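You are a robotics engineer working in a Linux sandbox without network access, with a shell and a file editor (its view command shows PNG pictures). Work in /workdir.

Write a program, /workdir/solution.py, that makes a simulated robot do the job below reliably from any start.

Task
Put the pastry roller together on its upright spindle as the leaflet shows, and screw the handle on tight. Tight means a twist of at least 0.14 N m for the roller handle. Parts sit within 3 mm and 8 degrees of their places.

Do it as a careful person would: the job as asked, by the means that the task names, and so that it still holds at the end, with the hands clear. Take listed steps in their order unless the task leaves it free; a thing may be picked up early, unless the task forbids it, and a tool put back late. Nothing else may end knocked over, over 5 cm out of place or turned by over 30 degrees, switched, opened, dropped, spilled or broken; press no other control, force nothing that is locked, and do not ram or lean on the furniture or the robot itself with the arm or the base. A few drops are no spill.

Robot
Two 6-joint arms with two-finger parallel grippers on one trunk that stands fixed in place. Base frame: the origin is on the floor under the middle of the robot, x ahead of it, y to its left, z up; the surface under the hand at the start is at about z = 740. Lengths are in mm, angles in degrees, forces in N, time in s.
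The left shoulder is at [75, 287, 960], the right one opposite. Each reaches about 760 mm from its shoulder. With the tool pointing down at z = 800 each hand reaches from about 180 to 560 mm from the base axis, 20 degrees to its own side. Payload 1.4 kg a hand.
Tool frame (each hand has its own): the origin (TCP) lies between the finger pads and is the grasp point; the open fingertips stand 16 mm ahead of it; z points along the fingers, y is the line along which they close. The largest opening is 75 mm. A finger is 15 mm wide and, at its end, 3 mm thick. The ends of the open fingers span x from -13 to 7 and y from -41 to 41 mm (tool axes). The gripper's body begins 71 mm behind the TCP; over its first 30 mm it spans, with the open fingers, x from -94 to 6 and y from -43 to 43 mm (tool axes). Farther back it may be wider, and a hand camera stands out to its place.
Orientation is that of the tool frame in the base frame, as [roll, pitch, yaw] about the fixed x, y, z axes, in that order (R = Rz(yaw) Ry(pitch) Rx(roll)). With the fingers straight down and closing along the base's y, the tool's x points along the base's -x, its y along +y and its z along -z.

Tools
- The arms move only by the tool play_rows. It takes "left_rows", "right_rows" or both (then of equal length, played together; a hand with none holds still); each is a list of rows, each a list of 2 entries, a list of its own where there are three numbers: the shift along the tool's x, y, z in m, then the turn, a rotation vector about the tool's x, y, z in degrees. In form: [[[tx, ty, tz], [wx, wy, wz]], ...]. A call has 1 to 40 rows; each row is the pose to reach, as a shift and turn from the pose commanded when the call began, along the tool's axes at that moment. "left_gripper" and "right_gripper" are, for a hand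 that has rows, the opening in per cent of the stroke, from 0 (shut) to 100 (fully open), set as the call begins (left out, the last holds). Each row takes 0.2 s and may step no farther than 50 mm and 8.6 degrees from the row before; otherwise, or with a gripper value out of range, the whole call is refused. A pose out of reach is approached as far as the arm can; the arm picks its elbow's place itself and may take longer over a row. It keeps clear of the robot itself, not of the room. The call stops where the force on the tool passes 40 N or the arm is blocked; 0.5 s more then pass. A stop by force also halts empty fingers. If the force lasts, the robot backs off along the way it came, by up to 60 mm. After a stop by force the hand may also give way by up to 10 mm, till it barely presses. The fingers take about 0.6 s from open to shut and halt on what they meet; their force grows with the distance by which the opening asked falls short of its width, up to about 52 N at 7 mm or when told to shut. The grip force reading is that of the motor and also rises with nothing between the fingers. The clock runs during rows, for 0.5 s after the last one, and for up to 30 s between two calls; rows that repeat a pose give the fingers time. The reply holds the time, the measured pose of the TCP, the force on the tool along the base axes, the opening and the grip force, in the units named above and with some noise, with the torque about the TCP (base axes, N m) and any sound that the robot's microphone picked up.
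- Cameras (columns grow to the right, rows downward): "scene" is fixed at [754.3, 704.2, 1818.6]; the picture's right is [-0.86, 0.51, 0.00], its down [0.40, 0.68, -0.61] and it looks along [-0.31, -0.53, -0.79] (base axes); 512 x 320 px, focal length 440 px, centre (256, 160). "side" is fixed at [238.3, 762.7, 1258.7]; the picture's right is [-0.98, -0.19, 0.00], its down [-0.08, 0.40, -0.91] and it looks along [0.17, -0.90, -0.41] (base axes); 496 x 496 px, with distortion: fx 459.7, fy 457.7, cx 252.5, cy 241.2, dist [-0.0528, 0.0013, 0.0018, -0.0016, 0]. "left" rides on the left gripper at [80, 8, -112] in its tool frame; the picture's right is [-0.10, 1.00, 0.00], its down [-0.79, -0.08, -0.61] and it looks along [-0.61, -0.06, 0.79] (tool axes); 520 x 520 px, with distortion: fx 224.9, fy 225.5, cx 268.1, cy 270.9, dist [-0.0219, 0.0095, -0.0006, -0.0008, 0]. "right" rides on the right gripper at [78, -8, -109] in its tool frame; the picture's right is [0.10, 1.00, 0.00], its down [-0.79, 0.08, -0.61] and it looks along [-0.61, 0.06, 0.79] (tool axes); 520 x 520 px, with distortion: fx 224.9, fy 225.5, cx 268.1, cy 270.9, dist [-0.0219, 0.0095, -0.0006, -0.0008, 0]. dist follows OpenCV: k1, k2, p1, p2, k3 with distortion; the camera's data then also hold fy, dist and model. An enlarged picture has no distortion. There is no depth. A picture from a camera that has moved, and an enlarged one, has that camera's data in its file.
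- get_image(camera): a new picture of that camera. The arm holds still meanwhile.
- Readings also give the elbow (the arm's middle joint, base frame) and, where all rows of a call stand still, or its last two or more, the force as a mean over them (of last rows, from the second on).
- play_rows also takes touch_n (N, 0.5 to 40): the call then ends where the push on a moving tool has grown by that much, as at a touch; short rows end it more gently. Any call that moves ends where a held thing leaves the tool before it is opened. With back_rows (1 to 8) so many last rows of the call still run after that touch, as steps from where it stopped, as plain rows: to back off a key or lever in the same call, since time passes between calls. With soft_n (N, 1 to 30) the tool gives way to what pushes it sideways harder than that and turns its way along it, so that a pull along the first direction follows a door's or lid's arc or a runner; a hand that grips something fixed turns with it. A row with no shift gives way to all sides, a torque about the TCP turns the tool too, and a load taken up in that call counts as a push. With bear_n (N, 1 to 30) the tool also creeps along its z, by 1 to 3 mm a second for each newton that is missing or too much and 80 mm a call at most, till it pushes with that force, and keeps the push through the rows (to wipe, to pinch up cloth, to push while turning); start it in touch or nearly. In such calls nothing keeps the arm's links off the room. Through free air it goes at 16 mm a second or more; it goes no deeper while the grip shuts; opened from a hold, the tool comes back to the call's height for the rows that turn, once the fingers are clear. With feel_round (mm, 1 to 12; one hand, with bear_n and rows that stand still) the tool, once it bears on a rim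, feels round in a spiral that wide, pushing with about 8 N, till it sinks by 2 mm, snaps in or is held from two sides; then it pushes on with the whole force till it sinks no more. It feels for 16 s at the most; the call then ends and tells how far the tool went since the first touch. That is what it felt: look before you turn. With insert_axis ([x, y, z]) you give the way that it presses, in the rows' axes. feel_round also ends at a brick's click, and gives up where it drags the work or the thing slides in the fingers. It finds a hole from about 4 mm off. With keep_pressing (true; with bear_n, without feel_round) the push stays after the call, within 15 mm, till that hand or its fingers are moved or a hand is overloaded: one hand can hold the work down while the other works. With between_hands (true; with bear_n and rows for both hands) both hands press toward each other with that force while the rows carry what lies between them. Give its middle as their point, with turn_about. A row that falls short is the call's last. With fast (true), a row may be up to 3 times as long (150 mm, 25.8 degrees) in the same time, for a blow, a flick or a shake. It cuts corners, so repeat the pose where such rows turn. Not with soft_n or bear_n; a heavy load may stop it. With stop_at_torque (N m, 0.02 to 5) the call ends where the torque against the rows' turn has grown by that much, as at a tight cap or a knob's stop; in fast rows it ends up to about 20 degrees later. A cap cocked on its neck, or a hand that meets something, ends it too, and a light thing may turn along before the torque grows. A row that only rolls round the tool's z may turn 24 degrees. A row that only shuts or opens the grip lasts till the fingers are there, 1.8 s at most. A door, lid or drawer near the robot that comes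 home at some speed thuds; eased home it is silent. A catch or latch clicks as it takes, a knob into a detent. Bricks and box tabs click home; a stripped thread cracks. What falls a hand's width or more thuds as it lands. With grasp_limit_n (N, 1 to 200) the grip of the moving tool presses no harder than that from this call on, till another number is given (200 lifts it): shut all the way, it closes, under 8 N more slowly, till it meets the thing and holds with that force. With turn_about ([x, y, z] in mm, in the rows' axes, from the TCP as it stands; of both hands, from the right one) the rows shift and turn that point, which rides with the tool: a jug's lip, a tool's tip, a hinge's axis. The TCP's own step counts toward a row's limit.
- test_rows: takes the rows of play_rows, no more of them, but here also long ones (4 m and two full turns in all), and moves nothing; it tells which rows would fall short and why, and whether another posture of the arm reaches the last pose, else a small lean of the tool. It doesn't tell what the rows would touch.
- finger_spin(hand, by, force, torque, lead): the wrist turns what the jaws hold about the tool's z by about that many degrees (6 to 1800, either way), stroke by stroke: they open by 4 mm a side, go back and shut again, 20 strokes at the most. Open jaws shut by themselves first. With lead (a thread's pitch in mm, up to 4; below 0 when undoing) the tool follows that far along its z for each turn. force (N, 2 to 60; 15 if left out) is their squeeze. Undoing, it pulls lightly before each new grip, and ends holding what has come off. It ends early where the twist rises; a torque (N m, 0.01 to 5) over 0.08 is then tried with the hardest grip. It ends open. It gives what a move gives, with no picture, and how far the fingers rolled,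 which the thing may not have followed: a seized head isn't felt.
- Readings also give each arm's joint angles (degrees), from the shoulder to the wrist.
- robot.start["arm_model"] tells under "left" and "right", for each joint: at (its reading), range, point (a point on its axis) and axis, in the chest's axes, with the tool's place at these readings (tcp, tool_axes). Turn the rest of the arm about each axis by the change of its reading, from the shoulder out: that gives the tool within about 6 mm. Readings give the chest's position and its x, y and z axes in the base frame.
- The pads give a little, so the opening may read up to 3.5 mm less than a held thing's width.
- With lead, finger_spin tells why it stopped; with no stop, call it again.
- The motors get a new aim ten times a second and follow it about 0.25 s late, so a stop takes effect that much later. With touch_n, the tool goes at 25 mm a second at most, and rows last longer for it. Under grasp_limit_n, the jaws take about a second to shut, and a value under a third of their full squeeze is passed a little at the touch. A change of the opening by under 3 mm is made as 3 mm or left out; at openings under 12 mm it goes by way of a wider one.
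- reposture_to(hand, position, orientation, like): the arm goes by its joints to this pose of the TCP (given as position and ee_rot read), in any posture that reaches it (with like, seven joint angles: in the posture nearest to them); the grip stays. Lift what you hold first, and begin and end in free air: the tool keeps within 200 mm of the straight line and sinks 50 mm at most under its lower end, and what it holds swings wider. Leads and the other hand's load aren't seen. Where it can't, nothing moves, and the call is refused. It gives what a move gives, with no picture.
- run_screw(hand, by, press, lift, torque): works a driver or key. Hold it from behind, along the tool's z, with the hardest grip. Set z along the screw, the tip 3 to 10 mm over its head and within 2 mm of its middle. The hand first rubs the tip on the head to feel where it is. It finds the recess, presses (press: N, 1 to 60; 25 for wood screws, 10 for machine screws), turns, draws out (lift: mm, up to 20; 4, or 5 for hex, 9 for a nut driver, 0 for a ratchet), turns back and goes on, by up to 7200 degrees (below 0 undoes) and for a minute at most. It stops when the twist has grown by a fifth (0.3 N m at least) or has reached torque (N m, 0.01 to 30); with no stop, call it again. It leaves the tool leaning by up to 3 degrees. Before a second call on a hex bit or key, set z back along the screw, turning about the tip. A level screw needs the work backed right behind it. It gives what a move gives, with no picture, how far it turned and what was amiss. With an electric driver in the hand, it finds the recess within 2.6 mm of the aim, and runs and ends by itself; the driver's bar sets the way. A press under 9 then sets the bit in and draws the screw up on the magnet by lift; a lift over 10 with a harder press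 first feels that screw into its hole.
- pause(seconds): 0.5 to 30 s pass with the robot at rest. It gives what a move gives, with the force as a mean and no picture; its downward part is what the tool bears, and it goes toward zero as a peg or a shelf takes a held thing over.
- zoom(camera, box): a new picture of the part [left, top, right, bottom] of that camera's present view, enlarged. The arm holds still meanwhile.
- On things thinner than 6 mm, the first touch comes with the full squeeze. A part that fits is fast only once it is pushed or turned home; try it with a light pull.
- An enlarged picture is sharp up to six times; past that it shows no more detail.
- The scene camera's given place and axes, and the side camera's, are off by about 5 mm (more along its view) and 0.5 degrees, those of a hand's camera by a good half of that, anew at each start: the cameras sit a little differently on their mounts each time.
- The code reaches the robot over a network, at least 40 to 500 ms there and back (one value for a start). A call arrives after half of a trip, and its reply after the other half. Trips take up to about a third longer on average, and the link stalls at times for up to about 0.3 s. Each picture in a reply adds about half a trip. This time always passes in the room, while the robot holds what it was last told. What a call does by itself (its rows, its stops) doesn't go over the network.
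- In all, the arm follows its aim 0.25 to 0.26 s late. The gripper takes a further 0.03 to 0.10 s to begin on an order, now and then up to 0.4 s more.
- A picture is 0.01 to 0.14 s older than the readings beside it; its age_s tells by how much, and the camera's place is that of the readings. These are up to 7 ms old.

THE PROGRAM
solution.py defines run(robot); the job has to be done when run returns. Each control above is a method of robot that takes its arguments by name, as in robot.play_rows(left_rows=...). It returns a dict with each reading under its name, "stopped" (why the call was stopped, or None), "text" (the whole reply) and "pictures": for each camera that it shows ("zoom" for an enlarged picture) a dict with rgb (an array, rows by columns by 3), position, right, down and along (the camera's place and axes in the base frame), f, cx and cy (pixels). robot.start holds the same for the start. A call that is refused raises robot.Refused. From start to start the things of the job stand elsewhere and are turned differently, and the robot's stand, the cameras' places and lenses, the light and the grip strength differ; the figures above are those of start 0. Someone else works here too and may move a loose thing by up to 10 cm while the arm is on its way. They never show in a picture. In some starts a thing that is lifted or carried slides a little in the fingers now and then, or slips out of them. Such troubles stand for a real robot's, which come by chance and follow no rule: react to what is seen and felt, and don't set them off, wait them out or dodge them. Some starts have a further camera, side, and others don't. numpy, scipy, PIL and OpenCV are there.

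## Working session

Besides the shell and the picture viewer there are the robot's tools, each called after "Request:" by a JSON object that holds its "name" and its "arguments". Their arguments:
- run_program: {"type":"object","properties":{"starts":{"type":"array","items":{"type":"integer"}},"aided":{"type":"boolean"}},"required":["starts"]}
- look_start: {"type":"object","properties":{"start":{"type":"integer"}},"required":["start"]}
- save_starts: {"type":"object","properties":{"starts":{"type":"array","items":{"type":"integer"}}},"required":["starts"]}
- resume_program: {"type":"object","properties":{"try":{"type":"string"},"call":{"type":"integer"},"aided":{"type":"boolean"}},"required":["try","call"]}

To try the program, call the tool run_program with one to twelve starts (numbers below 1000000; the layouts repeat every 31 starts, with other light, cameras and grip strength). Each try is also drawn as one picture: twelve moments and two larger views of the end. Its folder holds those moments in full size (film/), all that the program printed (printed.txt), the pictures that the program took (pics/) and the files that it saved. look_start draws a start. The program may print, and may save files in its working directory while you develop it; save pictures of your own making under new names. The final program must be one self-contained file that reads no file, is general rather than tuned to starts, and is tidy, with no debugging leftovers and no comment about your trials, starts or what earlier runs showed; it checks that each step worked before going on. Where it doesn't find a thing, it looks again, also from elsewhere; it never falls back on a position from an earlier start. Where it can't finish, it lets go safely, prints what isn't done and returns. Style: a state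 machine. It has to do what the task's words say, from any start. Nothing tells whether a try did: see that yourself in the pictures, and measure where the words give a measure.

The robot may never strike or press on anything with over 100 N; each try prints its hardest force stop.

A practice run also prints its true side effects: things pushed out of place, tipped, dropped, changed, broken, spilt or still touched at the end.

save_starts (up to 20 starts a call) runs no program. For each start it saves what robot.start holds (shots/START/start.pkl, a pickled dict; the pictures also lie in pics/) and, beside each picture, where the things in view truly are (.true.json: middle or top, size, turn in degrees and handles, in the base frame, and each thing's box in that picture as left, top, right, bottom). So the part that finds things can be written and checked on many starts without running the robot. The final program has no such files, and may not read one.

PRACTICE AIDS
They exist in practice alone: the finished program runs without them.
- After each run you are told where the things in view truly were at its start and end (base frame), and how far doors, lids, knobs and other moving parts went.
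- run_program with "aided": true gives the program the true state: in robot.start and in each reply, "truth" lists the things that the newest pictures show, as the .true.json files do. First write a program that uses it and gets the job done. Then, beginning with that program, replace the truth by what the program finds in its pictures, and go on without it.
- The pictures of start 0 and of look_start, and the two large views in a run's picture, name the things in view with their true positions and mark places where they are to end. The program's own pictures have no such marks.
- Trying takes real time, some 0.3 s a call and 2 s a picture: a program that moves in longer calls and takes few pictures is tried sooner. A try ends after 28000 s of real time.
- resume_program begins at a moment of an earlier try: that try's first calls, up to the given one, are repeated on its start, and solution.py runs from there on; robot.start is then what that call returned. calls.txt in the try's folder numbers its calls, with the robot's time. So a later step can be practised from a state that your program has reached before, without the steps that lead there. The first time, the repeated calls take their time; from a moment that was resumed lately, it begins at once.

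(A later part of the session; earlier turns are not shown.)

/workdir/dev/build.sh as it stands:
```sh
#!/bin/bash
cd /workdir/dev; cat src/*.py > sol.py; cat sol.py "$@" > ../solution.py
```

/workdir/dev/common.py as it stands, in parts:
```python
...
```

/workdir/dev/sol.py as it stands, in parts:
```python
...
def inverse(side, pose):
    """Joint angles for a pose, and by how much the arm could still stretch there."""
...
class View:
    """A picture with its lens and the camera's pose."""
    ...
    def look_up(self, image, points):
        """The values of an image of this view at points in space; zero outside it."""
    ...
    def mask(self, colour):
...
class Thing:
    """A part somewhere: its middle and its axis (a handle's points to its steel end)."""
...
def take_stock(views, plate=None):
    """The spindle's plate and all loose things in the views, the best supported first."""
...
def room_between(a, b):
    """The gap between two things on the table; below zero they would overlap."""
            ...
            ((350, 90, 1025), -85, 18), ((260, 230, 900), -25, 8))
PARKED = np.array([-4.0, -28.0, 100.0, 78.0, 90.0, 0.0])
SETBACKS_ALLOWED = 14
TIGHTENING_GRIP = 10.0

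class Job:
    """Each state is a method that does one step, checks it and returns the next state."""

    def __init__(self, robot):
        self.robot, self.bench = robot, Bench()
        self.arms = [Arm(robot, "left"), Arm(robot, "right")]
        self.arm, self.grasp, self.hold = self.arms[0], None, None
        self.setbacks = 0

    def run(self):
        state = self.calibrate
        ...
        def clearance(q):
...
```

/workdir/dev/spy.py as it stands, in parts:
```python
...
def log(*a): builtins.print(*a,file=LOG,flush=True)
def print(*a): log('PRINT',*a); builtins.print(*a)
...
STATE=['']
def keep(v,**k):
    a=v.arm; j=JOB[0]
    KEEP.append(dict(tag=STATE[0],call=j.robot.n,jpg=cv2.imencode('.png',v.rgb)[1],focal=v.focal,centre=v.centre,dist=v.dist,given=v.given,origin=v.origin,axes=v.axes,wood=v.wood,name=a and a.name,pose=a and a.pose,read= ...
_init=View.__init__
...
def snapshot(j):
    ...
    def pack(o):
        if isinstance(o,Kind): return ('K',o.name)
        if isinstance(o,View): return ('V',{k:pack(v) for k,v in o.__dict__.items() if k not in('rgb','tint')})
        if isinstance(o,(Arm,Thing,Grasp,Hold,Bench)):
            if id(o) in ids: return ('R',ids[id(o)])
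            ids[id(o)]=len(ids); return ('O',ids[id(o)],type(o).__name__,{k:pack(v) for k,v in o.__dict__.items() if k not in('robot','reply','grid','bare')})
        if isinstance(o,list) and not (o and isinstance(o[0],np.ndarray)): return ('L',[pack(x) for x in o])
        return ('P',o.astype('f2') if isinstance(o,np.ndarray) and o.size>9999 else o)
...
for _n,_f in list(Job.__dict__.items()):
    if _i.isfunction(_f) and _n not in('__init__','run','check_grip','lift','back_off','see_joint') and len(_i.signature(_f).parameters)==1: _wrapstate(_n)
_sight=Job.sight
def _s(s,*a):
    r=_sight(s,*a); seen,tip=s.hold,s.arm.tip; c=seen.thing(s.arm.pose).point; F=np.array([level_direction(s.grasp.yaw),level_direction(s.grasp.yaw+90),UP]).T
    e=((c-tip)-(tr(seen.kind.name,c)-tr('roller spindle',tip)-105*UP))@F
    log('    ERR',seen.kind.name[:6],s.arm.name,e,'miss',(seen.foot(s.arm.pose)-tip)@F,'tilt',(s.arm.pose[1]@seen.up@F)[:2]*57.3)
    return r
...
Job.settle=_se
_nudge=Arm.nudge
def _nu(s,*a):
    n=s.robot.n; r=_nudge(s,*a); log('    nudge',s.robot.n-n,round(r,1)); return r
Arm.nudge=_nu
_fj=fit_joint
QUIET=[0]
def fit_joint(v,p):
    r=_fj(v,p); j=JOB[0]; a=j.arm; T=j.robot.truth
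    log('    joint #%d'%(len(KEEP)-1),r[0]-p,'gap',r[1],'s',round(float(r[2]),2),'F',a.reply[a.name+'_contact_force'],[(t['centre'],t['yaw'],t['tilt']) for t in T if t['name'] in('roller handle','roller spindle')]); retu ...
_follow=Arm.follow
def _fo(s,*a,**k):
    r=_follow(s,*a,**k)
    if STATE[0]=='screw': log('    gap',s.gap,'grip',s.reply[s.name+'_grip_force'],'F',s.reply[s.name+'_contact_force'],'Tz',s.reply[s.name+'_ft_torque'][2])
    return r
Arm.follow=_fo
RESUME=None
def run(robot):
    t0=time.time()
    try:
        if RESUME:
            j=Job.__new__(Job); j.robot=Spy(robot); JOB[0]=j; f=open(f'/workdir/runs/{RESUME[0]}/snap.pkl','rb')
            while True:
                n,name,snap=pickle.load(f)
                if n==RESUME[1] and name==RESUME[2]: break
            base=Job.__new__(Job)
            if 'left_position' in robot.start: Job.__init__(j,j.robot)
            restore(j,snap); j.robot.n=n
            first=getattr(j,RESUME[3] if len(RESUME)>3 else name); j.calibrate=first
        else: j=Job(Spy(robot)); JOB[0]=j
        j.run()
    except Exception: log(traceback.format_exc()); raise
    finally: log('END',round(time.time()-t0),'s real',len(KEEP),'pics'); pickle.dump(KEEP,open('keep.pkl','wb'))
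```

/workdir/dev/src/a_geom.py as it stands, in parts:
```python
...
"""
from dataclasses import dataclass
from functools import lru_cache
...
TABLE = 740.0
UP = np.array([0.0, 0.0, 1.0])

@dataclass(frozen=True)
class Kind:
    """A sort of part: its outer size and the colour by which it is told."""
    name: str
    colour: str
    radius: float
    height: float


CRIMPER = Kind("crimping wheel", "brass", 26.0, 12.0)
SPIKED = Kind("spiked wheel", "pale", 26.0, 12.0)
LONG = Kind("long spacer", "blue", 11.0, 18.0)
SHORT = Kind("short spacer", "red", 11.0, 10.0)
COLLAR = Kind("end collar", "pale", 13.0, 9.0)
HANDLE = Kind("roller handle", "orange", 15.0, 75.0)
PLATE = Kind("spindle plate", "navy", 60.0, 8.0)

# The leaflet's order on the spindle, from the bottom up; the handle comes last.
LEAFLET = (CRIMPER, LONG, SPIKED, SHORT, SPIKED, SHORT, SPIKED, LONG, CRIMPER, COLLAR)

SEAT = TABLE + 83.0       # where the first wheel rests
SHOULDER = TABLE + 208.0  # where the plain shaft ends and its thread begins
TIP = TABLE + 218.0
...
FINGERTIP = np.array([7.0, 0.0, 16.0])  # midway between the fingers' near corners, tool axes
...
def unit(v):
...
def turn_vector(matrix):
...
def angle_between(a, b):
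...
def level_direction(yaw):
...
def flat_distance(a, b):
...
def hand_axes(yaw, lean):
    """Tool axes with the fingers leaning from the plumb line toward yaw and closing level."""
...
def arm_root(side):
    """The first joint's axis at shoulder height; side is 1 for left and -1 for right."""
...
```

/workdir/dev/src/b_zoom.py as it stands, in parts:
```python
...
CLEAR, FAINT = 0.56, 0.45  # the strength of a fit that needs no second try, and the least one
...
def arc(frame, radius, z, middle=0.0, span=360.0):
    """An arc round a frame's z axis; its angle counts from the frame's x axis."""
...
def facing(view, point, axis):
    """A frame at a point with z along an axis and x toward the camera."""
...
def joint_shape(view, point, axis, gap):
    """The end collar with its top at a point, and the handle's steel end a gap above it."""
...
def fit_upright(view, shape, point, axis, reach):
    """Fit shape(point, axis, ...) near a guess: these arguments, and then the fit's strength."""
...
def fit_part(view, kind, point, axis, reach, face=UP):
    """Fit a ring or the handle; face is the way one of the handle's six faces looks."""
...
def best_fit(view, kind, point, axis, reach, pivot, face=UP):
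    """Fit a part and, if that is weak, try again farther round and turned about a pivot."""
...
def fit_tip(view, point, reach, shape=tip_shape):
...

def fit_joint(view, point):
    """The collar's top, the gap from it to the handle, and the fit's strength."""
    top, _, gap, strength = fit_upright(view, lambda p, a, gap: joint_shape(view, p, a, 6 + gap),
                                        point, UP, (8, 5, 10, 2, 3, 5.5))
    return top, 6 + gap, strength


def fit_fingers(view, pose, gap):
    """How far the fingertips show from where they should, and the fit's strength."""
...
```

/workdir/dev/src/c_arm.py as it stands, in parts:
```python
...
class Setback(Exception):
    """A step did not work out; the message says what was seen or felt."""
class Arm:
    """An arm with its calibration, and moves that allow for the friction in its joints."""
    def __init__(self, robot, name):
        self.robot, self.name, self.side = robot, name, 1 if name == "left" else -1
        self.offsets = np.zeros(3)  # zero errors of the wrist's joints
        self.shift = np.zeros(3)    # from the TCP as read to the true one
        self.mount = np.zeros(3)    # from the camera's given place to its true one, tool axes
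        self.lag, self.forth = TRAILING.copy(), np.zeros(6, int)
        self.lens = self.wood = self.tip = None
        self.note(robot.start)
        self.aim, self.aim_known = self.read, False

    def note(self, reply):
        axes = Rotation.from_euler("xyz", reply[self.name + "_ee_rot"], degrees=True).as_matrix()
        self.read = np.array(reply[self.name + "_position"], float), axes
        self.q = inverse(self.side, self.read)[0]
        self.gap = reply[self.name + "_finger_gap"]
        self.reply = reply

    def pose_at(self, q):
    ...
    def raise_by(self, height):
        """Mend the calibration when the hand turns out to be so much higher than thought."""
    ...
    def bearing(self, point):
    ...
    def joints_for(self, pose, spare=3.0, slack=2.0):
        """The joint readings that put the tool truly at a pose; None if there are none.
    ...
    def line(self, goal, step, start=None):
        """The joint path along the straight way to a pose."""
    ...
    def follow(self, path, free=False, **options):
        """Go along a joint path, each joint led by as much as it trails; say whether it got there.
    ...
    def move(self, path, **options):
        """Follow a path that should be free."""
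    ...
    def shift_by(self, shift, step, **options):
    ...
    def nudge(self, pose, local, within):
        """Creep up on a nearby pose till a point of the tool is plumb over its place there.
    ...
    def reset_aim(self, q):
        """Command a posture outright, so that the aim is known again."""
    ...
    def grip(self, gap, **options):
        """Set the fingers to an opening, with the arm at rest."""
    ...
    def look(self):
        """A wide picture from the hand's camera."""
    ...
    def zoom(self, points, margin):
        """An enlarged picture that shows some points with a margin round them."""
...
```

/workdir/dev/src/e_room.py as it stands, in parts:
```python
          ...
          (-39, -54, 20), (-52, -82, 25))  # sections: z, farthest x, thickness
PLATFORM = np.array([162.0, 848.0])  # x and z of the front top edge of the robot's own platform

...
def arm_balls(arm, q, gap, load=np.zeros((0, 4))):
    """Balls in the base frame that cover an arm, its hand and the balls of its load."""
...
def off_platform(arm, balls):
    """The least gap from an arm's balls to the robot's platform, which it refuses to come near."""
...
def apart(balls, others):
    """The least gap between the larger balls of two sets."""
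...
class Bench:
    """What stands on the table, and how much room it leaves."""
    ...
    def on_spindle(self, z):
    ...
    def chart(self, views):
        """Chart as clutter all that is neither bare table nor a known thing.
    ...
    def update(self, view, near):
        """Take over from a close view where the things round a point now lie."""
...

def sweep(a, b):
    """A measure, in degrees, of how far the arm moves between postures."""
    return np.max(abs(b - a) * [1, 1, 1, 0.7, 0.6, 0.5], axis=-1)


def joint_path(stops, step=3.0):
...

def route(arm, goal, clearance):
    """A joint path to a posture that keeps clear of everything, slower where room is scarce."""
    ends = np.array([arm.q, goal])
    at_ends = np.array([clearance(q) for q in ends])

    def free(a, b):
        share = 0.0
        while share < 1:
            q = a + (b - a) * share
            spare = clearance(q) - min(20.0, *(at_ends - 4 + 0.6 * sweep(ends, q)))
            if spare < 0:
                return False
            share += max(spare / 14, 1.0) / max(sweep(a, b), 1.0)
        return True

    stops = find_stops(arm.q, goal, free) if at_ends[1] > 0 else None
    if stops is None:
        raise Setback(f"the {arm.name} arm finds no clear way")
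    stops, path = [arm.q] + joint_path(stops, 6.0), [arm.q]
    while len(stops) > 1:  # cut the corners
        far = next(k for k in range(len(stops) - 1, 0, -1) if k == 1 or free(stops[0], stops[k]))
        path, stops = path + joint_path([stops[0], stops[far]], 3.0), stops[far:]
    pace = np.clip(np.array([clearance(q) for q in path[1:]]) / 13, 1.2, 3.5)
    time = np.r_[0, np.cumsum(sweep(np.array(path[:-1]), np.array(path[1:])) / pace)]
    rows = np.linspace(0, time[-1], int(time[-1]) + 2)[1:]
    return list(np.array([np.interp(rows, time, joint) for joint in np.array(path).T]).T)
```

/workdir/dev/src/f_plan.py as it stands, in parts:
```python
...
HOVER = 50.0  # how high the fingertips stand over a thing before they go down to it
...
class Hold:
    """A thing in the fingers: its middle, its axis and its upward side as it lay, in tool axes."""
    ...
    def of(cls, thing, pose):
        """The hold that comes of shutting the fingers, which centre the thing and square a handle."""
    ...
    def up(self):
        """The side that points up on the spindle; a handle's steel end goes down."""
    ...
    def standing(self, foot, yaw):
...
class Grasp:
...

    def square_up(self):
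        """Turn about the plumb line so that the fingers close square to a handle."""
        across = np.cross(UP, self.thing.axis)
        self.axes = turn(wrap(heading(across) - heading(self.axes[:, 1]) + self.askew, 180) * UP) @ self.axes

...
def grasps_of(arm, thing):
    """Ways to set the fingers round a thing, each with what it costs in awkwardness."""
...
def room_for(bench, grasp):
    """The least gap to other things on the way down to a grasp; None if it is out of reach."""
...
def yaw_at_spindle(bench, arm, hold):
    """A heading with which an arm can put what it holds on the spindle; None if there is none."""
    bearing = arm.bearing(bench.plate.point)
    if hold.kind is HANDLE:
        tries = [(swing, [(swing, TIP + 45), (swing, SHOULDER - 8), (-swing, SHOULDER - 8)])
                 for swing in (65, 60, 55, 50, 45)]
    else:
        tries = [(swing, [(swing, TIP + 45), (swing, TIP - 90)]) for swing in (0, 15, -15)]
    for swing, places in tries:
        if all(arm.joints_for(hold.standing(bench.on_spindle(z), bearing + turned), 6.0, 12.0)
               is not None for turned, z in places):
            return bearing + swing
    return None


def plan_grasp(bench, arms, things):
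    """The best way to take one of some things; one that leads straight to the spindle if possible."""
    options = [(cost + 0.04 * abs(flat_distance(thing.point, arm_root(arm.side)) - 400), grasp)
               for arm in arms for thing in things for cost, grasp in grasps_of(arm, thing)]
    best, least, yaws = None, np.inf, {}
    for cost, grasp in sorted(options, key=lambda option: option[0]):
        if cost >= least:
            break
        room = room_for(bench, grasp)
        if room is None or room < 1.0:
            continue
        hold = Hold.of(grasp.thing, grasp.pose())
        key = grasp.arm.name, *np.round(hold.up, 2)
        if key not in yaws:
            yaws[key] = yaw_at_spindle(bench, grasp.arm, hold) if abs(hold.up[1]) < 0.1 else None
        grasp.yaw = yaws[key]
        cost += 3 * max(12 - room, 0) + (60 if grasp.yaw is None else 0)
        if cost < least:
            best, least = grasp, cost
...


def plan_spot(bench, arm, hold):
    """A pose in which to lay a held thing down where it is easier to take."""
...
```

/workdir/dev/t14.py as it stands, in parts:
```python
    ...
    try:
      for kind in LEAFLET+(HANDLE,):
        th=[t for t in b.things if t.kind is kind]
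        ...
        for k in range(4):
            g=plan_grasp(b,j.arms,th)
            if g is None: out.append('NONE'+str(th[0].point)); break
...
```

View /workdir/dev/m1.png

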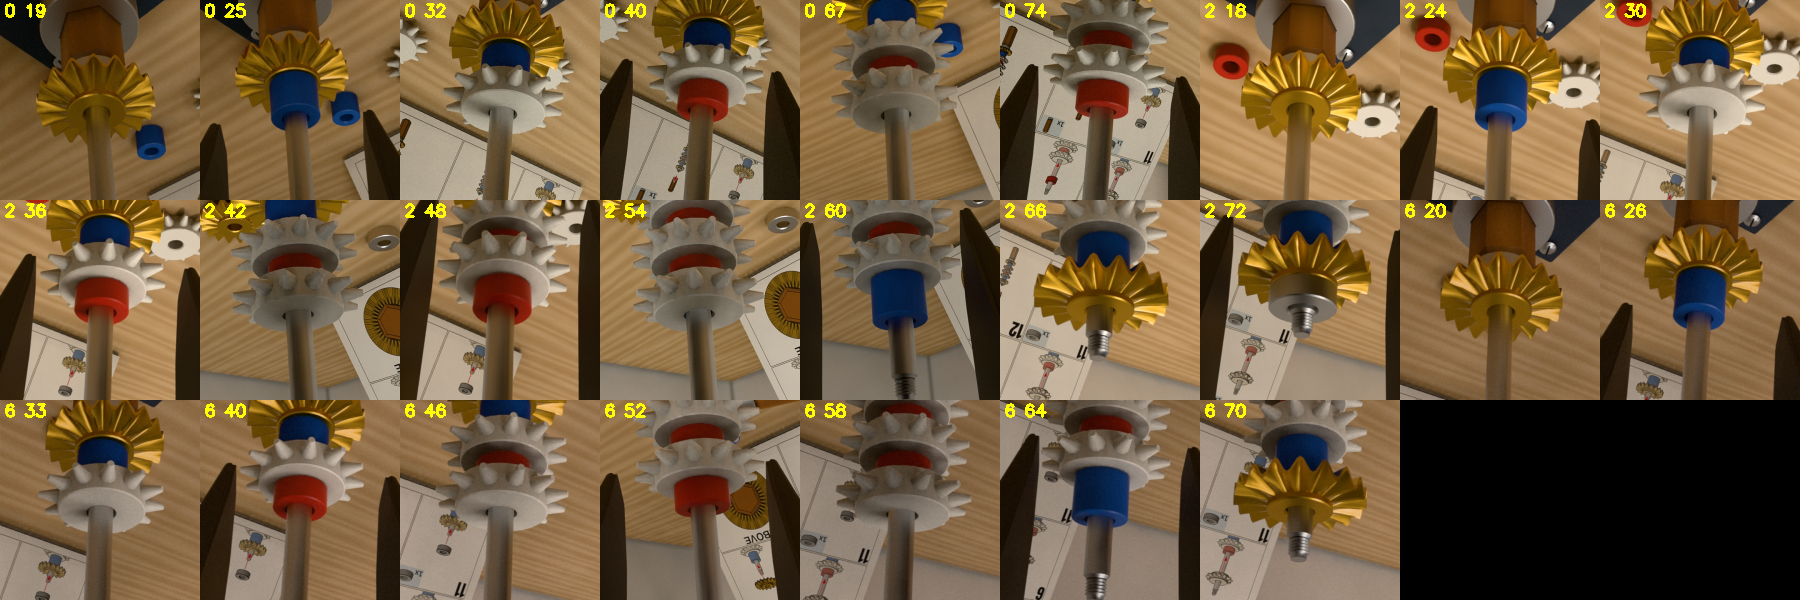

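```bash
cd /workdir/dev && cp -r src src_v3 && python - <<'E'
import re
def sub(f,a,b,n=1):
    s=open(f).read(); assert s.count(a)>=1,(f,a); open(f,'w').write(s.replace(a,b,n))
sub('src/a_geom.py',"""LEAFLET = (CRIMPER, LONG, SPIKED, SHORT, SPIKED, SHORT, SPIKED, LONG, CRIMPER, COLLAR)""",
"""LEAFLET = (CRIMPER, LONG, SPIKED, SHORT, SPIKED, SHORT, SPIKED, LONG, CRIMPER, COLLAR, HANDLE)""")
sub('src/a_geom.py',"# The leaflet's order on the spindle, from the bottom up; the handle comes last.","# The leaflet's order on the spindle, from the bottom up.")
sub('src/b_zoom.py','''    top, _, gap, strength = fit_upright(view, lambda p, a, gap: joint_shape(view, p, a, 6 + gap),
                                        point, UP, (8, 5, 10, 2, 3, 5.5))
    return top, 6 + gap, strength
''','''    top, _, gap, strength = fit_upright(view, lambda p, a, gap: joint_shape(view, p, a, most / 2 + gap),
                                        point, UP, (8, 5, 10, 2, 3, most / 2))
    return top, most / 2 + gap, strength


def colour_on_top(view, kind, point):
    """The colour that shows round the shaft, where the top of a ring should be."""
    frame = facing(view, point, UP)
    points = np.concatenate([arc(frame, radius, kind.height / 2, 0, 220) for radius in (7.5, 8.5, 9.5)])
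    return next((colour for colour in ("brass", "blue", "red")
                 if view.look_up(view.mask(colour), points).mean() > 0.4), "pale")
''')
sub('src/b_zoom.py',"def fit_joint(view, point):","def fit_joint(view, point, most):")
sub('src/c_arm.py','''        self.gap = reply[self.name + "_finger_gap"]
''','''        self.gap = reply[self.name + "_finger_gap"]
        self.twist = reply[self.name + "_ft_torque"][2]
''')
sub('src/c_arm.py','''        self.lens = self.wood = self.tip = None
''','''        self.lens = self.wood = self.partner = None
        self.tip = None             # where this arm's camera last saw the spindle's tip
''')
sub('src/e_room.py','''def sweep(a, b):''','''def clearance(bench, arm, q, gap, other, load=np.zeros((0, 4))):
    """The room that an arm has in a posture, with the balls of the other arm given."""
    balls = arm_balls(arm, q, gap, load)
    return min(bench.room(balls), (balls[:, 2] - balls[:, 3]).min() - TABLE - 12,
               off_platform(arm, balls) * 4 + 12, apart(balls, other) - 30)


def sweep(a, b):''')
s=open('src/e_room.py').read()
i=s.index('def route'); s=s[:i]+s[i:].replace('clearance','room_at'); open('src/e_room.py','w').write(s)
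sub('src/e_room.py','PLATFORM = np','PARKED = np.array([-4.0, -28.0, 100.0, 78.0, 90.0, 0.0])\nPLATFORM = np')
sub('src/f_plan.py','''    for swing, places in tries:
        if all(arm.joints_for(hold.standing(bench.on_spindle(z), bearing + turned), 6.0, 12.0)
               is not None for turned, z in places):
            return bearing + swing
''','''    other = arm_balls(arm.partner, PARKED, 75)
    for swing, places in tries:
        qs = [arm.joints_for(hold.standing(bench.on_spindle(z), bearing + turned), 6.0, 12.0)
              for turned, z in places]
        if all(q is not None for q in qs) and clearance(bench, arm, qs[0], 50, other) > 15:
            return bearing + swing
''')
sub('src/f_plan.py','''def plan_grasp(bench, arms, things):
    """The best way to take one of some things; one that leads straight to the spindle if possible."""
    options = [(cost + 0.04 * abs(flat_distance(thing.point, arm_root(arm.side)) - 400), grasp)
               for arm in arms for thing in things for cost, grasp in grasps_of(arm, thing)]
''','''def plan_grasp(bench, arms, things, failed):
    """The best way to take one of some things, unlike the grasps that have failed.

    It is one that leads straight to the spindle if possible.
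    """
    options = [(cost + 0.04 * abs(flat_distance(thing.point, arm_root(arm.side)) - 400)
                + 45 * sum(grasp.resembles(other) for other in failed), grasp)
               for arm in arms for thing in things for cost, grasp in grasps_of(arm, thing)]
''')
sub('src/f_plan.py','''    def square_up(self):''','''    def resembles(self, other):
        return (self.arm is other.arm and flat_distance(self.thing.point, other.thing.point) < 15
                and np.linalg.norm(turn_vector(self.axes @ other.axes.T)) < 20)

    def square_up(self):''')
E
cat > src/g_job.py <<'E'
# ---------------------------------------------------------------------------- the state machine

# Where the left hand looks from (the right one mirrors it): place, heading and lean.
OUTLOOKS = (((300, 160, 1025), -10, 5), ((450, 230, 1025), -45, 16), ((470, 70, 1025), -10, 24),
            ((350, 90, 1025), -85, 18), ((260, 230, 900), -25, 8))
SETBACKS_ALLOWED = 12
STAND_OFF = 58.0                           # how far the open hand draws back from the spindle
AIMS = (0, 1, -1, 0, 2, -2, 1, -1, 3, -3)  # steps along the line of sight, in which a picture tells least
ENTERED, SEATED = 8.5, 3.6                 # gaps from collar to handle: on the thread, and screwed home
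TIGHT = 0.14 * 1.4                         # N m, with a margin for the readings


class Job:
    """Each state is a method that does one step, checks it and returns the next state."""

    def __init__(self, robot):
        self.robot, self.bench = robot, Bench()
        self.arms = left, right = Arm(robot, "left"), Arm(robot, "right")
        left.partner, right.partner = right, left
        self.arm, self.grasp, self.hold = left, None, None
        self.visit = None            # the last visit to the spindle, till its part is seen in place
        self.failed, self.setbacks = [], 0

    def run(self):
        state = self.calibrate
        while state:
            try:
                state = state()
            except (Setback, self.robot.Refused) as setback:
                print(f"Setback: {setback}.")
                self.setbacks += 1
                state = self.recover if self.setbacks <= SETBACKS_ALLOWED else self.give_up

    # ------------------------------------------------------------------------ shared moves

    @property
    def missing(self):
        return LEAFLET[len(self.bench.stack):]

    @property
    def wanted(self):
        return self.missing[0] if self.missing else HANDLE

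    def way_to(self, goal):
        """A path for the working arm through free air to a posture."""
        arm = self.arm
        other = arm_balls(arm.partner, arm.partner.q, arm.partner.gap)
        load = self.hold.balls if self.hold else np.zeros((0, 4))

        def room_at(q):
            return clearance(self.bench, arm, q, arm.gap, other, load)

        if not arm.aim_known and room_at(arm.q) > 15:
            arm.reset_aim(arm.q)
        return route(arm, goal, room_at)

    def travel(self, pose):
        self.arm.move(self.way_to(self.arm.path([pose])[0]))

    def park(self):
        self.arm.move(self.way_to(PARKED))

    def use(self, arm):
        if arm is not self.arm:
            self.park()
            self.arm = arm

    def settle(self, pose):
        """Come down on a pose from above, so that the joints' slack always lies the same way."""
        arm, high = self.arm, (pose[0] + 22 * UP, pose[1])
        above = arm.path([high])[0]
        aside = above + [1.3, 0, 0, 0, 2, -2]
        arm.move(self.way_to(aside) + joint_path([aside, above], 0.6) + arm.line(pose, 4.5, high))

    @property
    def gripping(self):
        return -7.5 < self.arm.gap - 2 * self.hold.kind.radius < 2

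    def check_grip(self):
        if not self.gripping:
            raise Setback(f"the fingers stand {self.arm.gap} mm apart and hold no {self.hold.kind.name}")

    def let_go(self):
        self.arm.grip(2 * self.hold.kind.radius + 24)
        self.hold = None

    def lift(self):
        self.arm.shift_by((HOVER + 5) * UP, 6.0, free=True)

    def draw_back(self):
        backward = unit(np.cross(UP, self.arm.pose[1][:, 1]))
        self.arm.shift_by(STAND_OFF * backward + 8 * UP, 8.0, free=True)

    # ------------------------------------------------------------------------ looking round

    def outlooks(self, arm):
        """Poses to look at the table from; after each setback they lie somewhat elsewhere."""
        way = level_direction(137.0 * self.setbacks) * min(self.setbacks, 1)
        poses = [((point + 25 * way) * [1, arm.side, 1], hand_axes((yaw + 18 * way[1]) * arm.side, lean))
                 for point, yaw, lean in OUTLOOKS]
        return [q for q in map(arm.joints_for, poses) if q is not None]

    def overview(self):
        return View(self.robot.get_image(camera="scene")["pictures"]["scene"])

    def calibrate(self):
        """Look at the table from several places, to learn the arms' errors and find the parts."""
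        for arm in self.arms:
            arm.reset_aim(PARKED)
            arm.grip(75)
        views = [self.overview()]
        for arm in self.arms:
            arm.mount, fits = np.zeros(3), []
            for q in self.outlooks(arm):
                arm.move(joint_path([arm.q, q]))
                views.append(arm.look())
                if max(fits, default=(0,))[0] < 0.75:
                    tips = arm.pose[0] + (FINGERTIP + [[0, 38, 0], [0, -38, 0]]) @ arm.pose[1].T
                    shift, strength = fit_fingers(arm.zoom(tips, 16), arm.pose, arm.gap)
                    fits.append((strength, *(-shift @ arm.pose[1])))
            arm.mount = np.array(max(fits)[1:])
            arm.wood = np.median([view.wood for view in views if view.arm is arm], axis=0)
            arm.move(joint_path([arm.q, PARKED]))
        calibrate(self.arms, views)
        self.bench.plate, self.bench.things = take_stock(views)
        if self.bench.plate is None:
            raise Setback("the spindle's plate was not found")
        self.bench.chart(views)
        return self.choose

    def survey(self):
        """Look over the table again, with both hands, for what still lies there."""
        views = []
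        for arm in self.arm, self.arm.partner:
            self.use(arm)
            for q in self.outlooks(arm):
                arm.move(self.way_to(q))
                views.append(arm.look())
        self.bench.things = take_stock(views + [self.overview()], self.bench.plate)[1]
        self.bench.chart(views)
        found = sum(thing.kind is self.wanted for thing in self.bench.things)
        if self.visit and self.visit.returns < 2 and found < self.missing.count(self.wanted):
            return self.revisit
        return self.choose

    # ------------------------------------------------------------------------ fetching a part

    def choose(self):
        """Pick a part of the wanted kind and a way to take it, or else a neighbour that is in the way."""
        bench, kind, self.grasp = self.bench, self.wanted, None
        things = sorted((thing for thing in bench.things if thing.kind is kind), key=lambda thing: sum(
            flat_distance(thing.point, grasp.thing.point) < 15 for grasp in self.failed))
        things = things[:self.missing.count(kind)]
        if not things:
            raise Setback(f"no {kind.name} was found")
        self.grasp = plan_grasp(bench, self.arms, things, self.failed)
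        if self.grasp is None:
            near = [other for other in bench.things
                    if other not in things and any(room_between(other, thing) < 35 for thing in things)]
            self.grasp = plan_grasp(bench, self.arms, near, self.failed)
            if self.grasp is None:
                raise Setback(f"no way was found to take the {kind.name}")
            self.grasp.yaw = None
        self.use(self.grasp.arm)
        return self.approach

    def approach(self):
        """Go over the thing and see just where it and its neighbours lie."""
        arm, grasp, thing = self.arm, self.grasp, self.grasp.thing
        arm.grip(grasp.gap, grasp_limit_n=200)
        self.travel(grasp.pose(HOVER))
        expected = thing.point
        self.bench.update(arm.look(), expected)
        if flat_distance(thing.point, expected) > 25:
            return self.choose
        self.measure(thing, 11)
        if thing.kind is HANDLE:
            grasp.square_up()
        room = room_for(self.bench, grasp)
        if room is None or room < 0:
            self.failed.append(grasp)
            return self.choose
        return self.take

    def measure(self, thing, reach):
        """Fit a thing on the table in a close look, which also tells the table's height."""
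        size = 36 if thing.kind is HANDLE else min(thing.kind.radius, 19)
        view = self.arm.zoom([thing.point], size + reach + 3)
        point, axis, strength = best_fit(view, thing.kind, thing.point, thing.axis, reach, UP)
        if strength < FAINT:
            raise Setback(f"the {thing.kind.name} does not show where it was seen")
        self.arm.raise_by((thing.point - point)[2])
        thing.point = np.r_[point[:2], thing.point[2]]
        if thing.kind is HANDLE:
            thing.axis = unit(axis * [1, 1, 0])

    def take(self):
        """Go down round the thing till the fingertips touch the table, shut them and lift it."""
        arm, grasp, thing = self.arm, self.grasp, self.grasp.thing
        for _ in range(4):
            self.settle(grasp.pose(30.0))
            arm.nudge(grasp.pose(30.0), FINGERTIP, 1.2)
            arm.shift_by((grasp.pose(-2.0)[0] - arm.pose[0]) * UP, 3.0, touch_n=14)
            self.measure(thing, 6)
            miss = arm.pose[0] - grasp.pose()[0]
            ahead = miss @ unit(np.cross(grasp.axes[:, 1], UP))
            if (abs(ahead) < 5 if thing.kind is HANDLE else -3.5 < ahead < 2) and miss[2] < 4:
                break
        else:
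            raise Setback(f"the fingers did not come down round the {thing.kind.name}")
        self.hold = Hold.of(thing, arm.pose)
        arm.grip(0)
        self.bench.things.remove(thing)
        self.check_grip()
        self.lift()
        self.check_grip()
        if grasp.yaw is None:
            return self.lay_aside
        self.visit = Visit(arm, self.hold, grasp.yaw)
        return self.align

    def lay_aside(self):
        """Lay the held thing where it can be taken in a way that suits the spindle."""
        arm, hold = self.arm, self.hold
        point, axes = plan_spot(self.bench, arm, hold)
        self.travel((point + HOVER * UP, axes))
        self.check_grip()
        arm.follow(arm.line((point + 12 * UP, axes), 6.0))
        arm.follow(arm.line((point - 3 * UP, axes), 2.0), touch_n=12)
        thing, height = hold.thing(arm.pose), hold.thing((point, axes)).point[2]
        axis = unit(thing.axis * [1, 1, 0]) if thing.kind is HANDLE else UP
        self.bench.things.insert(0, Thing(thing.kind, np.r_[thing.point[:2], height], axis))
        self.let_go()
        self.lift()
        return self.choose

    # ------------------------------------------------------------------------ putting a part on the spindle

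    def sight(self, reach):
        """Fit the held part and the spindle's tip in one close look."""
        arm, hold = self.arm, self.hold
        part, axes = hold.thing(arm.pose), arm.pose[1]
        top, low = (25, 14) if hold.kind is HANDLE else (4, 28)
        view = arm.zoom([part.point + top * UP, arm.tip - low * UP], 12 + reach)
        point, axis, strength = best_fit(view, hold.kind, part.point, part.axis, 5, axes[:, 1],
                                         axes @ hold.lay)
        if strength < FAINT:
            raise Setback(f"the {hold.kind.name} does not show in the fingers")
        hold.point, hold.axis = (point - arm.pose[0]) @ axes, axis @ axes
        shape = capped_tip_shape if hold.kind is HANDLE else tip_shape
        for reach in (reach, 18):
            tip, _, strength = fit_tip(view, arm.tip, reach, shape)
            if strength > FAINT + 0.05:
                arm.tip = tip
                return
        raise Setback("the spindle's tip does not show")

    @property
    def aim(self):
        """Where to set the held part's foot: on the tip, or after a miss a little before or behind it."""
        step = 1.3 if self.hold.kind is HANDLE else 2.5
        return self.arm.tip + step * AIMS[self.visit.misses] * level_direction(self.visit.yaw)

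    def centre(self, point):
        """Nudge the held part plumb over a point, and say how far off it stays."""
        arm, hold = self.arm, self.hold
        foot = hold.foot(arm.pose)
        return arm.nudge(hold.standing(np.r_[point[:2], foot[2]], self.visit.yaw),
                         (foot - arm.pose[0]) @ arm.pose[1], 0.5 if hold.kind is HANDLE else 1.0)

    def lower_to(self, height, step, **options):
        """Move the held part's foot straight to a height over the spindle's tip."""
        self.arm.shift_by((self.arm.tip - self.hold.foot(self.arm.pose) + height) * UP, step, **options)
        self.check_grip()

    def align(self):
        """Bring the held part over the spindle's tip, upright."""
        arm, hold = self.arm, self.hold
        known = arm.tip is not None and (hold.kind is not HANDLE or self.visit.misses > 0)
        if arm.tip is None:
            arm.tip = self.bench.on_spindle(TIP)
        for _ in range(5):
            self.settle(hold.standing(self.aim + (11 if known else 20) * UP, self.visit.yaw))
            self.check_grip()
            self.sight(7 if known else 15)
            known = True
            if (flat_distance(hold.foot(arm.pose), self.aim) < 6
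                    and angle_between(arm.pose[1] @ hold.up, UP) < 3 and self.centre(self.aim) < 1.5):
                return self.enter
        raise Setback(f"the {hold.kind.name} did not come over the spindle's tip")

    def enter(self):
        """Lower the part over the tip; the handle, which has little play, after another look."""
        arm, hold = self.arm, self.hold
        if hold.kind is HANDLE:
            self.lower_to(4.0, 3.0)
            self.sight(5)
            self.centre(self.aim)
        self.lower_to(-7.0, 1.5, touch_n=18)
        if hold.kind is HANDLE:
            if self.see_joint()[1] < ENTERED:
                return self.engage
        elif hold.foot(arm.pose)[2] < arm.tip[2] - 4:
            return self.thread
        return self.retry

    def retry(self):
        """Lift a part that has missed the tip, for another try."""
        self.lower_to(12.0, 3.0)
        self.visit.misses += 1
        if self.visit.misses == len(AIMS):
            raise Setback(f"the {self.hold.kind.name} does not go over the spindle's tip")
        return self.align

    def thread(self):
        """Bring the ring down the shaft as far as the hand can go, and let it slide home."""
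        arm, hold = self.arm, self.hold
        low = arm.tip[2] - min(TIP - self.bench.top - 4, 76)
        goal = hold.standing(np.r_[hold.foot(arm.pose)[:2], low], self.visit.yaw)
        arm.follow(arm.line(goal, 3.0), touch_n=20)
        self.let_go()
        self.draw_back()
        return self.inspect

    def inspect(self):
        """See that the ring rests on the stack."""
        arm, kind = self.arm, self.wanted
        seat = arm.tip + (self.bench.top + kind.height / 2 - TIP) * UP
        view = arm.zoom([seat], 34)
        point = fit_part(view, kind, seat, UP, 8)[0]
        if colour_on_top(view, kind, point) != kind.colour or abs(point[2] - seat[2]) > 6:
            raise Setback(f"the {kind.name} does not show on the stack")
        self.bench.stack.append(kind)
        self.visit = None
        return self.choose

    # ------------------------------------------------------------------------ screwing the handle on

    def see_joint(self, most=12.0):
        """The collar's top, and the gap that is left between it and the handle."""
        top = self.arm.tip + (SHOULDER - TIP) * UP
        view = self.arm.zoom([top - 12 * UP, top + (most + 10) * UP], 18)
        top, gap, strength = fit_joint(view, top, most)
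        if strength < FAINT:
            raise Setback("the handle does not show on the spindle")
        return top, gap

    def swing(self, feet, yaws, step):
        """The path on which the hand goes round the spindle from one heading to another."""
        shares = np.linspace(0, 1, int(abs(yaws[1] - yaws[0]) / step) + 2)[1:]
        return self.arm.path([self.visit.hold.standing(feet[0] + share * (feet[1] - feet[0]),
                                                       yaws[0] + share * (yaws[1] - yaws[0]))
                              for share in shares])

    @property
    def stroke(self):
        """The headings from which and to which the hand turns the handle."""
        return self.visit.yaw, 2 * self.arm.bearing(self.bench.plate.point) - self.visit.yaw

    def engage(self):
        """Give the handle a first turn, and try with a light pull whether its thread has caught."""
        arm, hold = self.arm, self.hold
        foot = hold.foot(arm.pose) - 4 * UP
        self.bench.stack.append(HANDLE)
        arm.follow(self.swing((foot, foot), self.stroke, 5.0))
        self.check_grip()
        low = arm.pose[0][2]
        for _ in range(3):
            if arm.pose[0][2] < low + 4:
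                arm.shift_by((low + 9 - arm.pose[0][2]) * UP, 2.0, touch_n=12)
        self.check_grip()
        if self.see_joint(20.0)[1] > ENTERED:
            self.bench.stack.pop()
            return self.retry
        arm.shift_by((low - arm.pose[0][2]) * UP, 2.0, touch_n=12)
        self.let_go()
        return self.regrip

    def regrip(self):
        """Swing back round the handle with open fingers and take it again, lightly."""
        arm, visit = self.arm, self.visit
        learning = visit.feet is None
        if learning:
            hold = visit.hold
            hold.point, hold.axis = np.array([hold.point[0], 0, 2.5]), unit(hold.axis * [1, 0, 1])
            visit.feet = [self.see_joint()[0] + 4 * UP] * 2
        arm.move(self.swing(visit.feet[::-1], self.stroke[::-1], 7.5))
        self.hold = visit.hold
        if learning:
            visit.feet[0] = self.see_joint()[0] + 4 * UP
            self.settle_round(visit.feet[0])
        arm.grip(0, grasp_limit_n=visit.squeeze)
        self.check_grip()
        return self.screw

    def screw(self):
        """One stroke.  The light grip is a clutch: a tight handle presses the fingers apart and slips by."""
        arm, visit, gaps, twists = self.arm, self.visit, [], []
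        path = self.swing(visit.feet, self.stroke, 5.0)
        for piece in path[:-9], path[-9:-6], path[-6:-3], path[-3:]:
            arm.follow(piece)
            gaps.append(arm.gap)
            twists.append(arm.twist)
        self.let_go()
        visit.twists.append(twists)
        if np.ptp(gaps) > 1.4:
            idle = np.percentile(visit.twists, 30, axis=0)
            if max(twists - idle) > TIGHT and self.see_joint()[1] < SEATED:
                return self.finish
            visit.squeeze = min(visit.squeeze + 2, 20)
        if len(visit.twists) % 24 == 0:
            raise Setback("the handle does not come tight")
        return self.regrip

    def finish(self):
        self.draw_back()
        self.park()
        print("The roller is assembled and its handle is tight.")

    # ------------------------------------------------------------------------ setbacks

    def back_off(self):
        """Open empty fingers, and bring the hand into free air: off the spindle, or up from the table."""
        arm = self.arm
        if self.hold and not (self.missing and self.gripping):
            self.let_go()
        point = arm.pose[0]
        if self.bench.plate and flat_distance(point, self.bench.plate.point) < 35 and point[2] > SEAT:
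            if self.hold:
                arm.shift_by(max(TIP + 30 - self.hold.foot(arm.pose)[2], 0) * UP, 3.0, touch_n=20)
            else:
                self.draw_back()
        elif point[2] < TABLE + 70:
            arm.shift_by((TABLE + 75 - point[2]) * UP, 4.0, touch_n=20)

    def recover(self):
        """Get clear; then put down what is still in the fingers, or look for what is not."""
        if self.grasp:
            self.failed.append(self.grasp)
            self.grasp = None
        self.back_off()
        if self.bench.plate is None:
            return self.calibrate
        if self.hold:
            return self.lay_aside
        return self.survey if self.missing else self.revisit

    def revisit(self):
        """Go back to the spindle, to see whether the part that was brought there is on it."""
        visit, handle = self.visit, self.wanted is HANDLE
        self.use(visit.arm)
        arm, visit.returns = self.arm, visit.returns + 1
        if arm.tip is None:
            arm.tip = self.bench.on_spindle(TIP)
        yaw = self.stroke[1] if handle else visit.yaw + 10 * (-1) ** visit.returns
        pose = visit.hold.standing(arm.tip + max(self.bench.top - TIP, -60) * UP * (not handle), yaw)
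        arm.grip(75)
        self.travel((pose[0] - STAND_OFF * level_direction(yaw), pose[1]))
        if not handle:
            return self.inspect
        self.bench.stack = list(LEAFLET[:-1])
        top, gap = self.see_joint()
        if gap > ENTERED:
            raise Setback("the handle is not on its thread")
        self.bench.stack.append(HANDLE)
        arm.move(arm.line(visit.hold.standing(top + 4 * UP, yaw), 6.0))
        return self.regrip

    def give_up(self):
        """Put down what is held, draw the hand clear and tell what is left undone."""
        for step in self.back_off, lambda: self.hold and self.lay_aside(), self.park:
            try:
                step()
            except (Setback, self.robot.Refused) as setback:
                print(f"While drawing clear: {setback}.")
        undone = [f"the {kind.name} is not on" for kind in self.missing] + ["the handle is not tight"]
        print(f"Not done: {'; '.join(undone)}.")


def run(robot):
    Job(robot).run()
E
python - <<'E'
def sub(f,a,b,n=1):
    s=open(f).read(); assert s.count(a)>=1,(f,a); open(f,'w').write(s.replace(a,b,n))
sub('/workdir/dev/src/g_job.py','''

class Job:''','''

@dataclass
class Visit:
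    """What is known of one part's stay at the spindle."""
    arm: Arm
    hold: Hold
    yaw: float                                  # the hand's heading there
    misses: int = 0                             # how often the part has missed the tip
    returns: int = 0                            # how often the hand has come back to look for it
    feet: list = None                           # the handle's foot at both ends of a stroke
    twists: list = field(default_factory=list)  # the torque read along each stroke
    squeeze: float = 10.0                       # the grip for turning it


class Job:''')
sub('/workdir/dev/src/a_geom.py','import dataclass','import dataclass, field')
sub('/workdir/dev/src/g_job.py','''            self.settle_round(visit.feet[0])
''','''            arm.move(arm.line(visit.hold.standing(visit.feet[0], visit.yaw), 3.0))
''')
E
```

```text
(no output)
```

```bash
cd /workdir/dev && python - <<'E'
def sub(f,a,b,n=1):
    s=open(f).read(); assert s.count(a)>=1,(f,a); open(f,'w').write(s.replace(a,b,n))
G='src/g_job.py'
sub(G,'''        arm, visit = self.arm, self.visit
        learning = visit.feet is None
        if learning:
            hold = visit.hold
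            hold.point, hold.axis = np.array([hold.point[0], 0, 2.5]), unit(hold.axis * [1, 0, 1])
            visit.feet = [self.see_joint()[0] + 4 * UP] * 2
        arm.move(self.swing(visit.feet[::-1], self.stroke[::-1], 7.5))
        self.hold = visit.hold
        if learning:
            visit.feet[0] = self.see_joint()[0] + 4 * UP
            arm.move(arm.line(visit.hold.standing(visit.feet[0], visit.yaw), 3.0))
        arm.grip(0, grasp_limit_n=visit.squeeze)
''','''        arm, visit, hold = self.arm, self.visit, self.visit.hold
        if visit.feet is None:
            hold.point, hold.axis = np.array([hold.point[0], 0, 2.5]), unit(hold.axis * [1, 0, 1])
            visit.feet = [arm.tip + (SHOULDER + 4 - TIP) * UP, self.see_joint()[0] + 4 * UP]
        arm.move(self.swing(visit.feet[::-1], self.stroke[::-1], 7.5))
        self.hold = hold
        arm.grip(0, grasp_limit_n=visit.squeeze)
''')
sub(G,'''        self.check_grip()
        if self.see_joint(20.0)[1] > ENTERED:
            self.bench.stack.pop()
            return self.retry
        arm.shift_by((low - arm.pose[0][2]) * UP, 2.0, touch_n=12)
''','''        try:
            caught = self.see_joint(20.0)[1] < ENTERED
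        finally:
            arm.shift_by((low - arm.pose[0][2]) * UP, 2.0, touch_n=12)
        if not caught:
            self.bench.stack.pop()
            return self.retry
''')
sub(G,'''        state = self.calibrate
        while state:
            try:
                state = state()
            except (Setback, self.robot.Refused) as setback:
                print(f"Setback: {setback}.")
                self.setbacks += 1
                state = self.recover if self.setbacks <= SETBACKS_ALLOWED else self.give_up
''','''        state = self.calibrate
        for _ in range(STEPS_ALLOWED):
            try:
                state = state()
            except (Setback, self.robot.Refused) as setback:
                print(f"Setback: {setback}.")
                self.setbacks += 1
                state = self.recover
            if state is None:
                return
            if self.setbacks > SETBACKS_ALLOWED:
                break
        self.give_up()
''')
sub(G,'SETBACKS_ALLOWED = 12\n','STEPS_ALLOWED, SETBACKS_ALLOWED = 500, 12\n')
sub(G,'''        return [q for q in map(arm.joints_for, poses) if q is not None]''','''        return [q for q in map(arm.joints_for, poses)
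                if q is not None and off_platform(arm, arm_balls(arm, q, 75)) > 3]''')
sub(G,'''        self.let_go()
        self.lift()
        return self.choose
''','''        self.let_go()
        self.visit = None
        self.lift()
        return self.choose
''')
sub(G,'''        for step in self.back_off, lambda: self.hold and self.lay_aside(), self.park:
            try:
                step()
''','''        steps = self.back_off, self.lay_aside, self.set_down, self.park
        for step in steps if self.bench.plate else ():
            try:
                if self.hold or step in (self.back_off, self.park):
                    step()
''')
sub(G,'''    def give_up(self):''','''    def set_down(self):
        """Lower the held thing where the hand is, till it touches, and let go of it."""
        self.arm.shift_by((TABLE + 10 - self.arm.pose[0][2]) * UP, 4.0, touch_n=12)
        self.let_go()
        self.back_off()

    def give_up(self):''')
S='spy.py'
sub(S,"(Arm,Thing,Grasp,Hold,Bench)","(Arm,Thing,Grasp,Hold,Bench,Visit)")
sub(S,"_n not in('__init__','run','check_grip','lift','back_off','see_joint')","_n not in('__init__','run','check_grip','lift','back_off','see_joint','let_go','park','draw_back','overview')")
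sub(S,"level_direction(s.grasp.yaw),level_direction(s.grasp.yaw+90)","level_direction(s.visit.yaw),level_direction(s.visit.yaw+90)")
sub(S,"def fit_joint(v,p):\n    r=_fj(v,p);","def fit_joint(v,p,m):\n    r=_fj(v,p,m);")
sub(S,"'gap',r[1],","'gap',round(r[1],1),")
sub(S,"if isinstance(o,list) and not (o and isinstance(o[0],np.ndarray))","if isinstance(o,(list,tuple)) and not (o and isinstance(o[0],np.ndarray))")
sub(S,"n=s.robot.n; r=_nudge(s,*a); log('    nudge',s.robot.n-n,round(r,1)); return r","n=s.robot.n; NUDGE[0]=1; r=_nudge(s,*a); NUDGE[0]=0; log('    nudge',s.robot.n-n,round(r,1)); return r")
sub(S,"_nudge=Arm.nudge","""NUDGE=[0]; MOVES=[]
_play=Arm.play
def _pl(s,aims,**k):
    q0,a0=s.q,inverse(s.side,s.aim)[0]; r=_play(s,aims,**k)
    MOVES.append(dict(call=s.robot.n,t=s.robot.t,state=STATE[0],nudge=NUDGE[0],side=s.side,q0=q0,a0=a0,q1=s.q,a1=inverse(s.side,s.aim)[0],forth=s.forth.copy(),lag=s.lag.copy(),known=s.aim_known,ok=r,rows=len(aims),kind=JOB[0].hold and JOB[0].hold.kind.name,F=s.reply[s.name+'_contact_force'],gap=s.gap,opts=k)); return r
Arm.play=_pl
_nudge=Arm.nudge""")
sub(S,"pickle.dump(KEEP,open('keep.pkl','wb'))","pickle.dump(KEEP,open('keep.pkl','wb')); pickle.dump(MOVES,open('moves.pkl','wb'))")
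sub(S,"""    if STATE[0]=='screw': log('    gap',s.gap,'grip',s.reply[s.name+'_grip_force'],'F',s.reply[s.name+'_contact_force'],'Tz',s.reply[s.name+'_ft_torque'][2])
""","""    if STATE[0]=='screw':
        QUIET.append((s.gap,s.twist))
        if len(QUIET)==5: log('    gaps',[x[0] for x in QUIET[1:]],'Tz',[x[1] for x in QUIET[1:]],'grip',s.reply[s.name+'_grip_force'],'F',s.reply[s.name+'_contact_force']); del QUIET[1:]
""")
sub(S,"cv2.imencode('.png',v.rgb)[1]","cv2.imencode('.png',v.rgb)[1]")
sub('t14.py',"for kind in LEAFLET+(HANDLE,):","for kind in LEAFLET:")
sub('t14.py',"plan_grasp(b,j.arms,th)","plan_grasp(b,j.arms,th,[])")
E
./build.sh spy.py; python -m pyflakes sol.py 2>/dev/null; time (python t14.py 19 0 3 17 25 29 > o1.txt & python t14.py 5 9 11 14 16 > o2.txt; wait); cat o1.txt o2.txt; df -h /workdir | tail -1; du -sh ../runs/020_start2
```

```text
19 r25 r25 r25 r25 r25 r25 l45(5) r25 l35 r25 l-10 rows 521 4s route max 0.3 med 0.08
0 l30 r25 r25 r25 r25 r35 l30 r25 r25 r25 r-15 rows 531 4s route max 0.2 med 0.10
3 r30 r30 r30 r30 l40 r30 l40 r30 r30 r30 r-5 rows 526 4s route max 0.4 med 0.07
17 l25 r15 r20 r25 r25 l40 l25 l51 r25 r25 r-10 rows 497 4s route max 0.2 med 0.09
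25 l25 r25 l25 r25 l25 r20 r40 l25 l25 l35 l-5(8) rows 538 4s route max 0.2 med 0.08
29 l45 r25 l25 r25 l25 l25 r25 r25 r53 l-5* l25 r-10 rows 601 6s route max 0.3 med 0.12
5 l35 l45 l35 r35 r35 r40 l35 r48 r35 l35 r-5 rows 504 5s route max 0.2 med 0.06
9 l35 l35 r40 r40 r40 l51 l40 l35 l35 r40 r-5 rows 528 5s route max 0.3 med 0.09
11 r25 r25 r25 r25 l30 l30 l30 l30 r35 r25 r0* r-10 rows 511 4s route max 0.2 med 0.09
14 r30 r30 r30 r30 r30 r35 r30 r30 r30 l53 r5 rows 490 3s route max 0.2 med 0.08
16 r25 r25 r25 r25 r25 r25 r25 r25 r25 r25 r0* r-5 rows 511 4s route max 0.2 med 0.10
/dev/vda        252G  2.5G   79G   3% /
78M	../runs/020_start2
real	0m27.942s
user	0m44.308s
sys	0m0.422s
```

```bash
cd /workdir/dev && cat > q4.py <<'E'
RESUME=('020_start2',235,'give_up','choose')
_restore=restore
def restore(j,snap):
    _restore(j,snap); l,r=j.arms; l.partner,r.partner=r,l; j.setbacks=0
_screw=Job.screw
def _sc(s):
    r=_screw(s)
    return s.recover if len(s.visit.twists)==2 else s.finish if len(s.visit.twists)==3 else r
Job.screw=_sc
E
./build.sh spy.py q4.py
```

```text
(no output)
```

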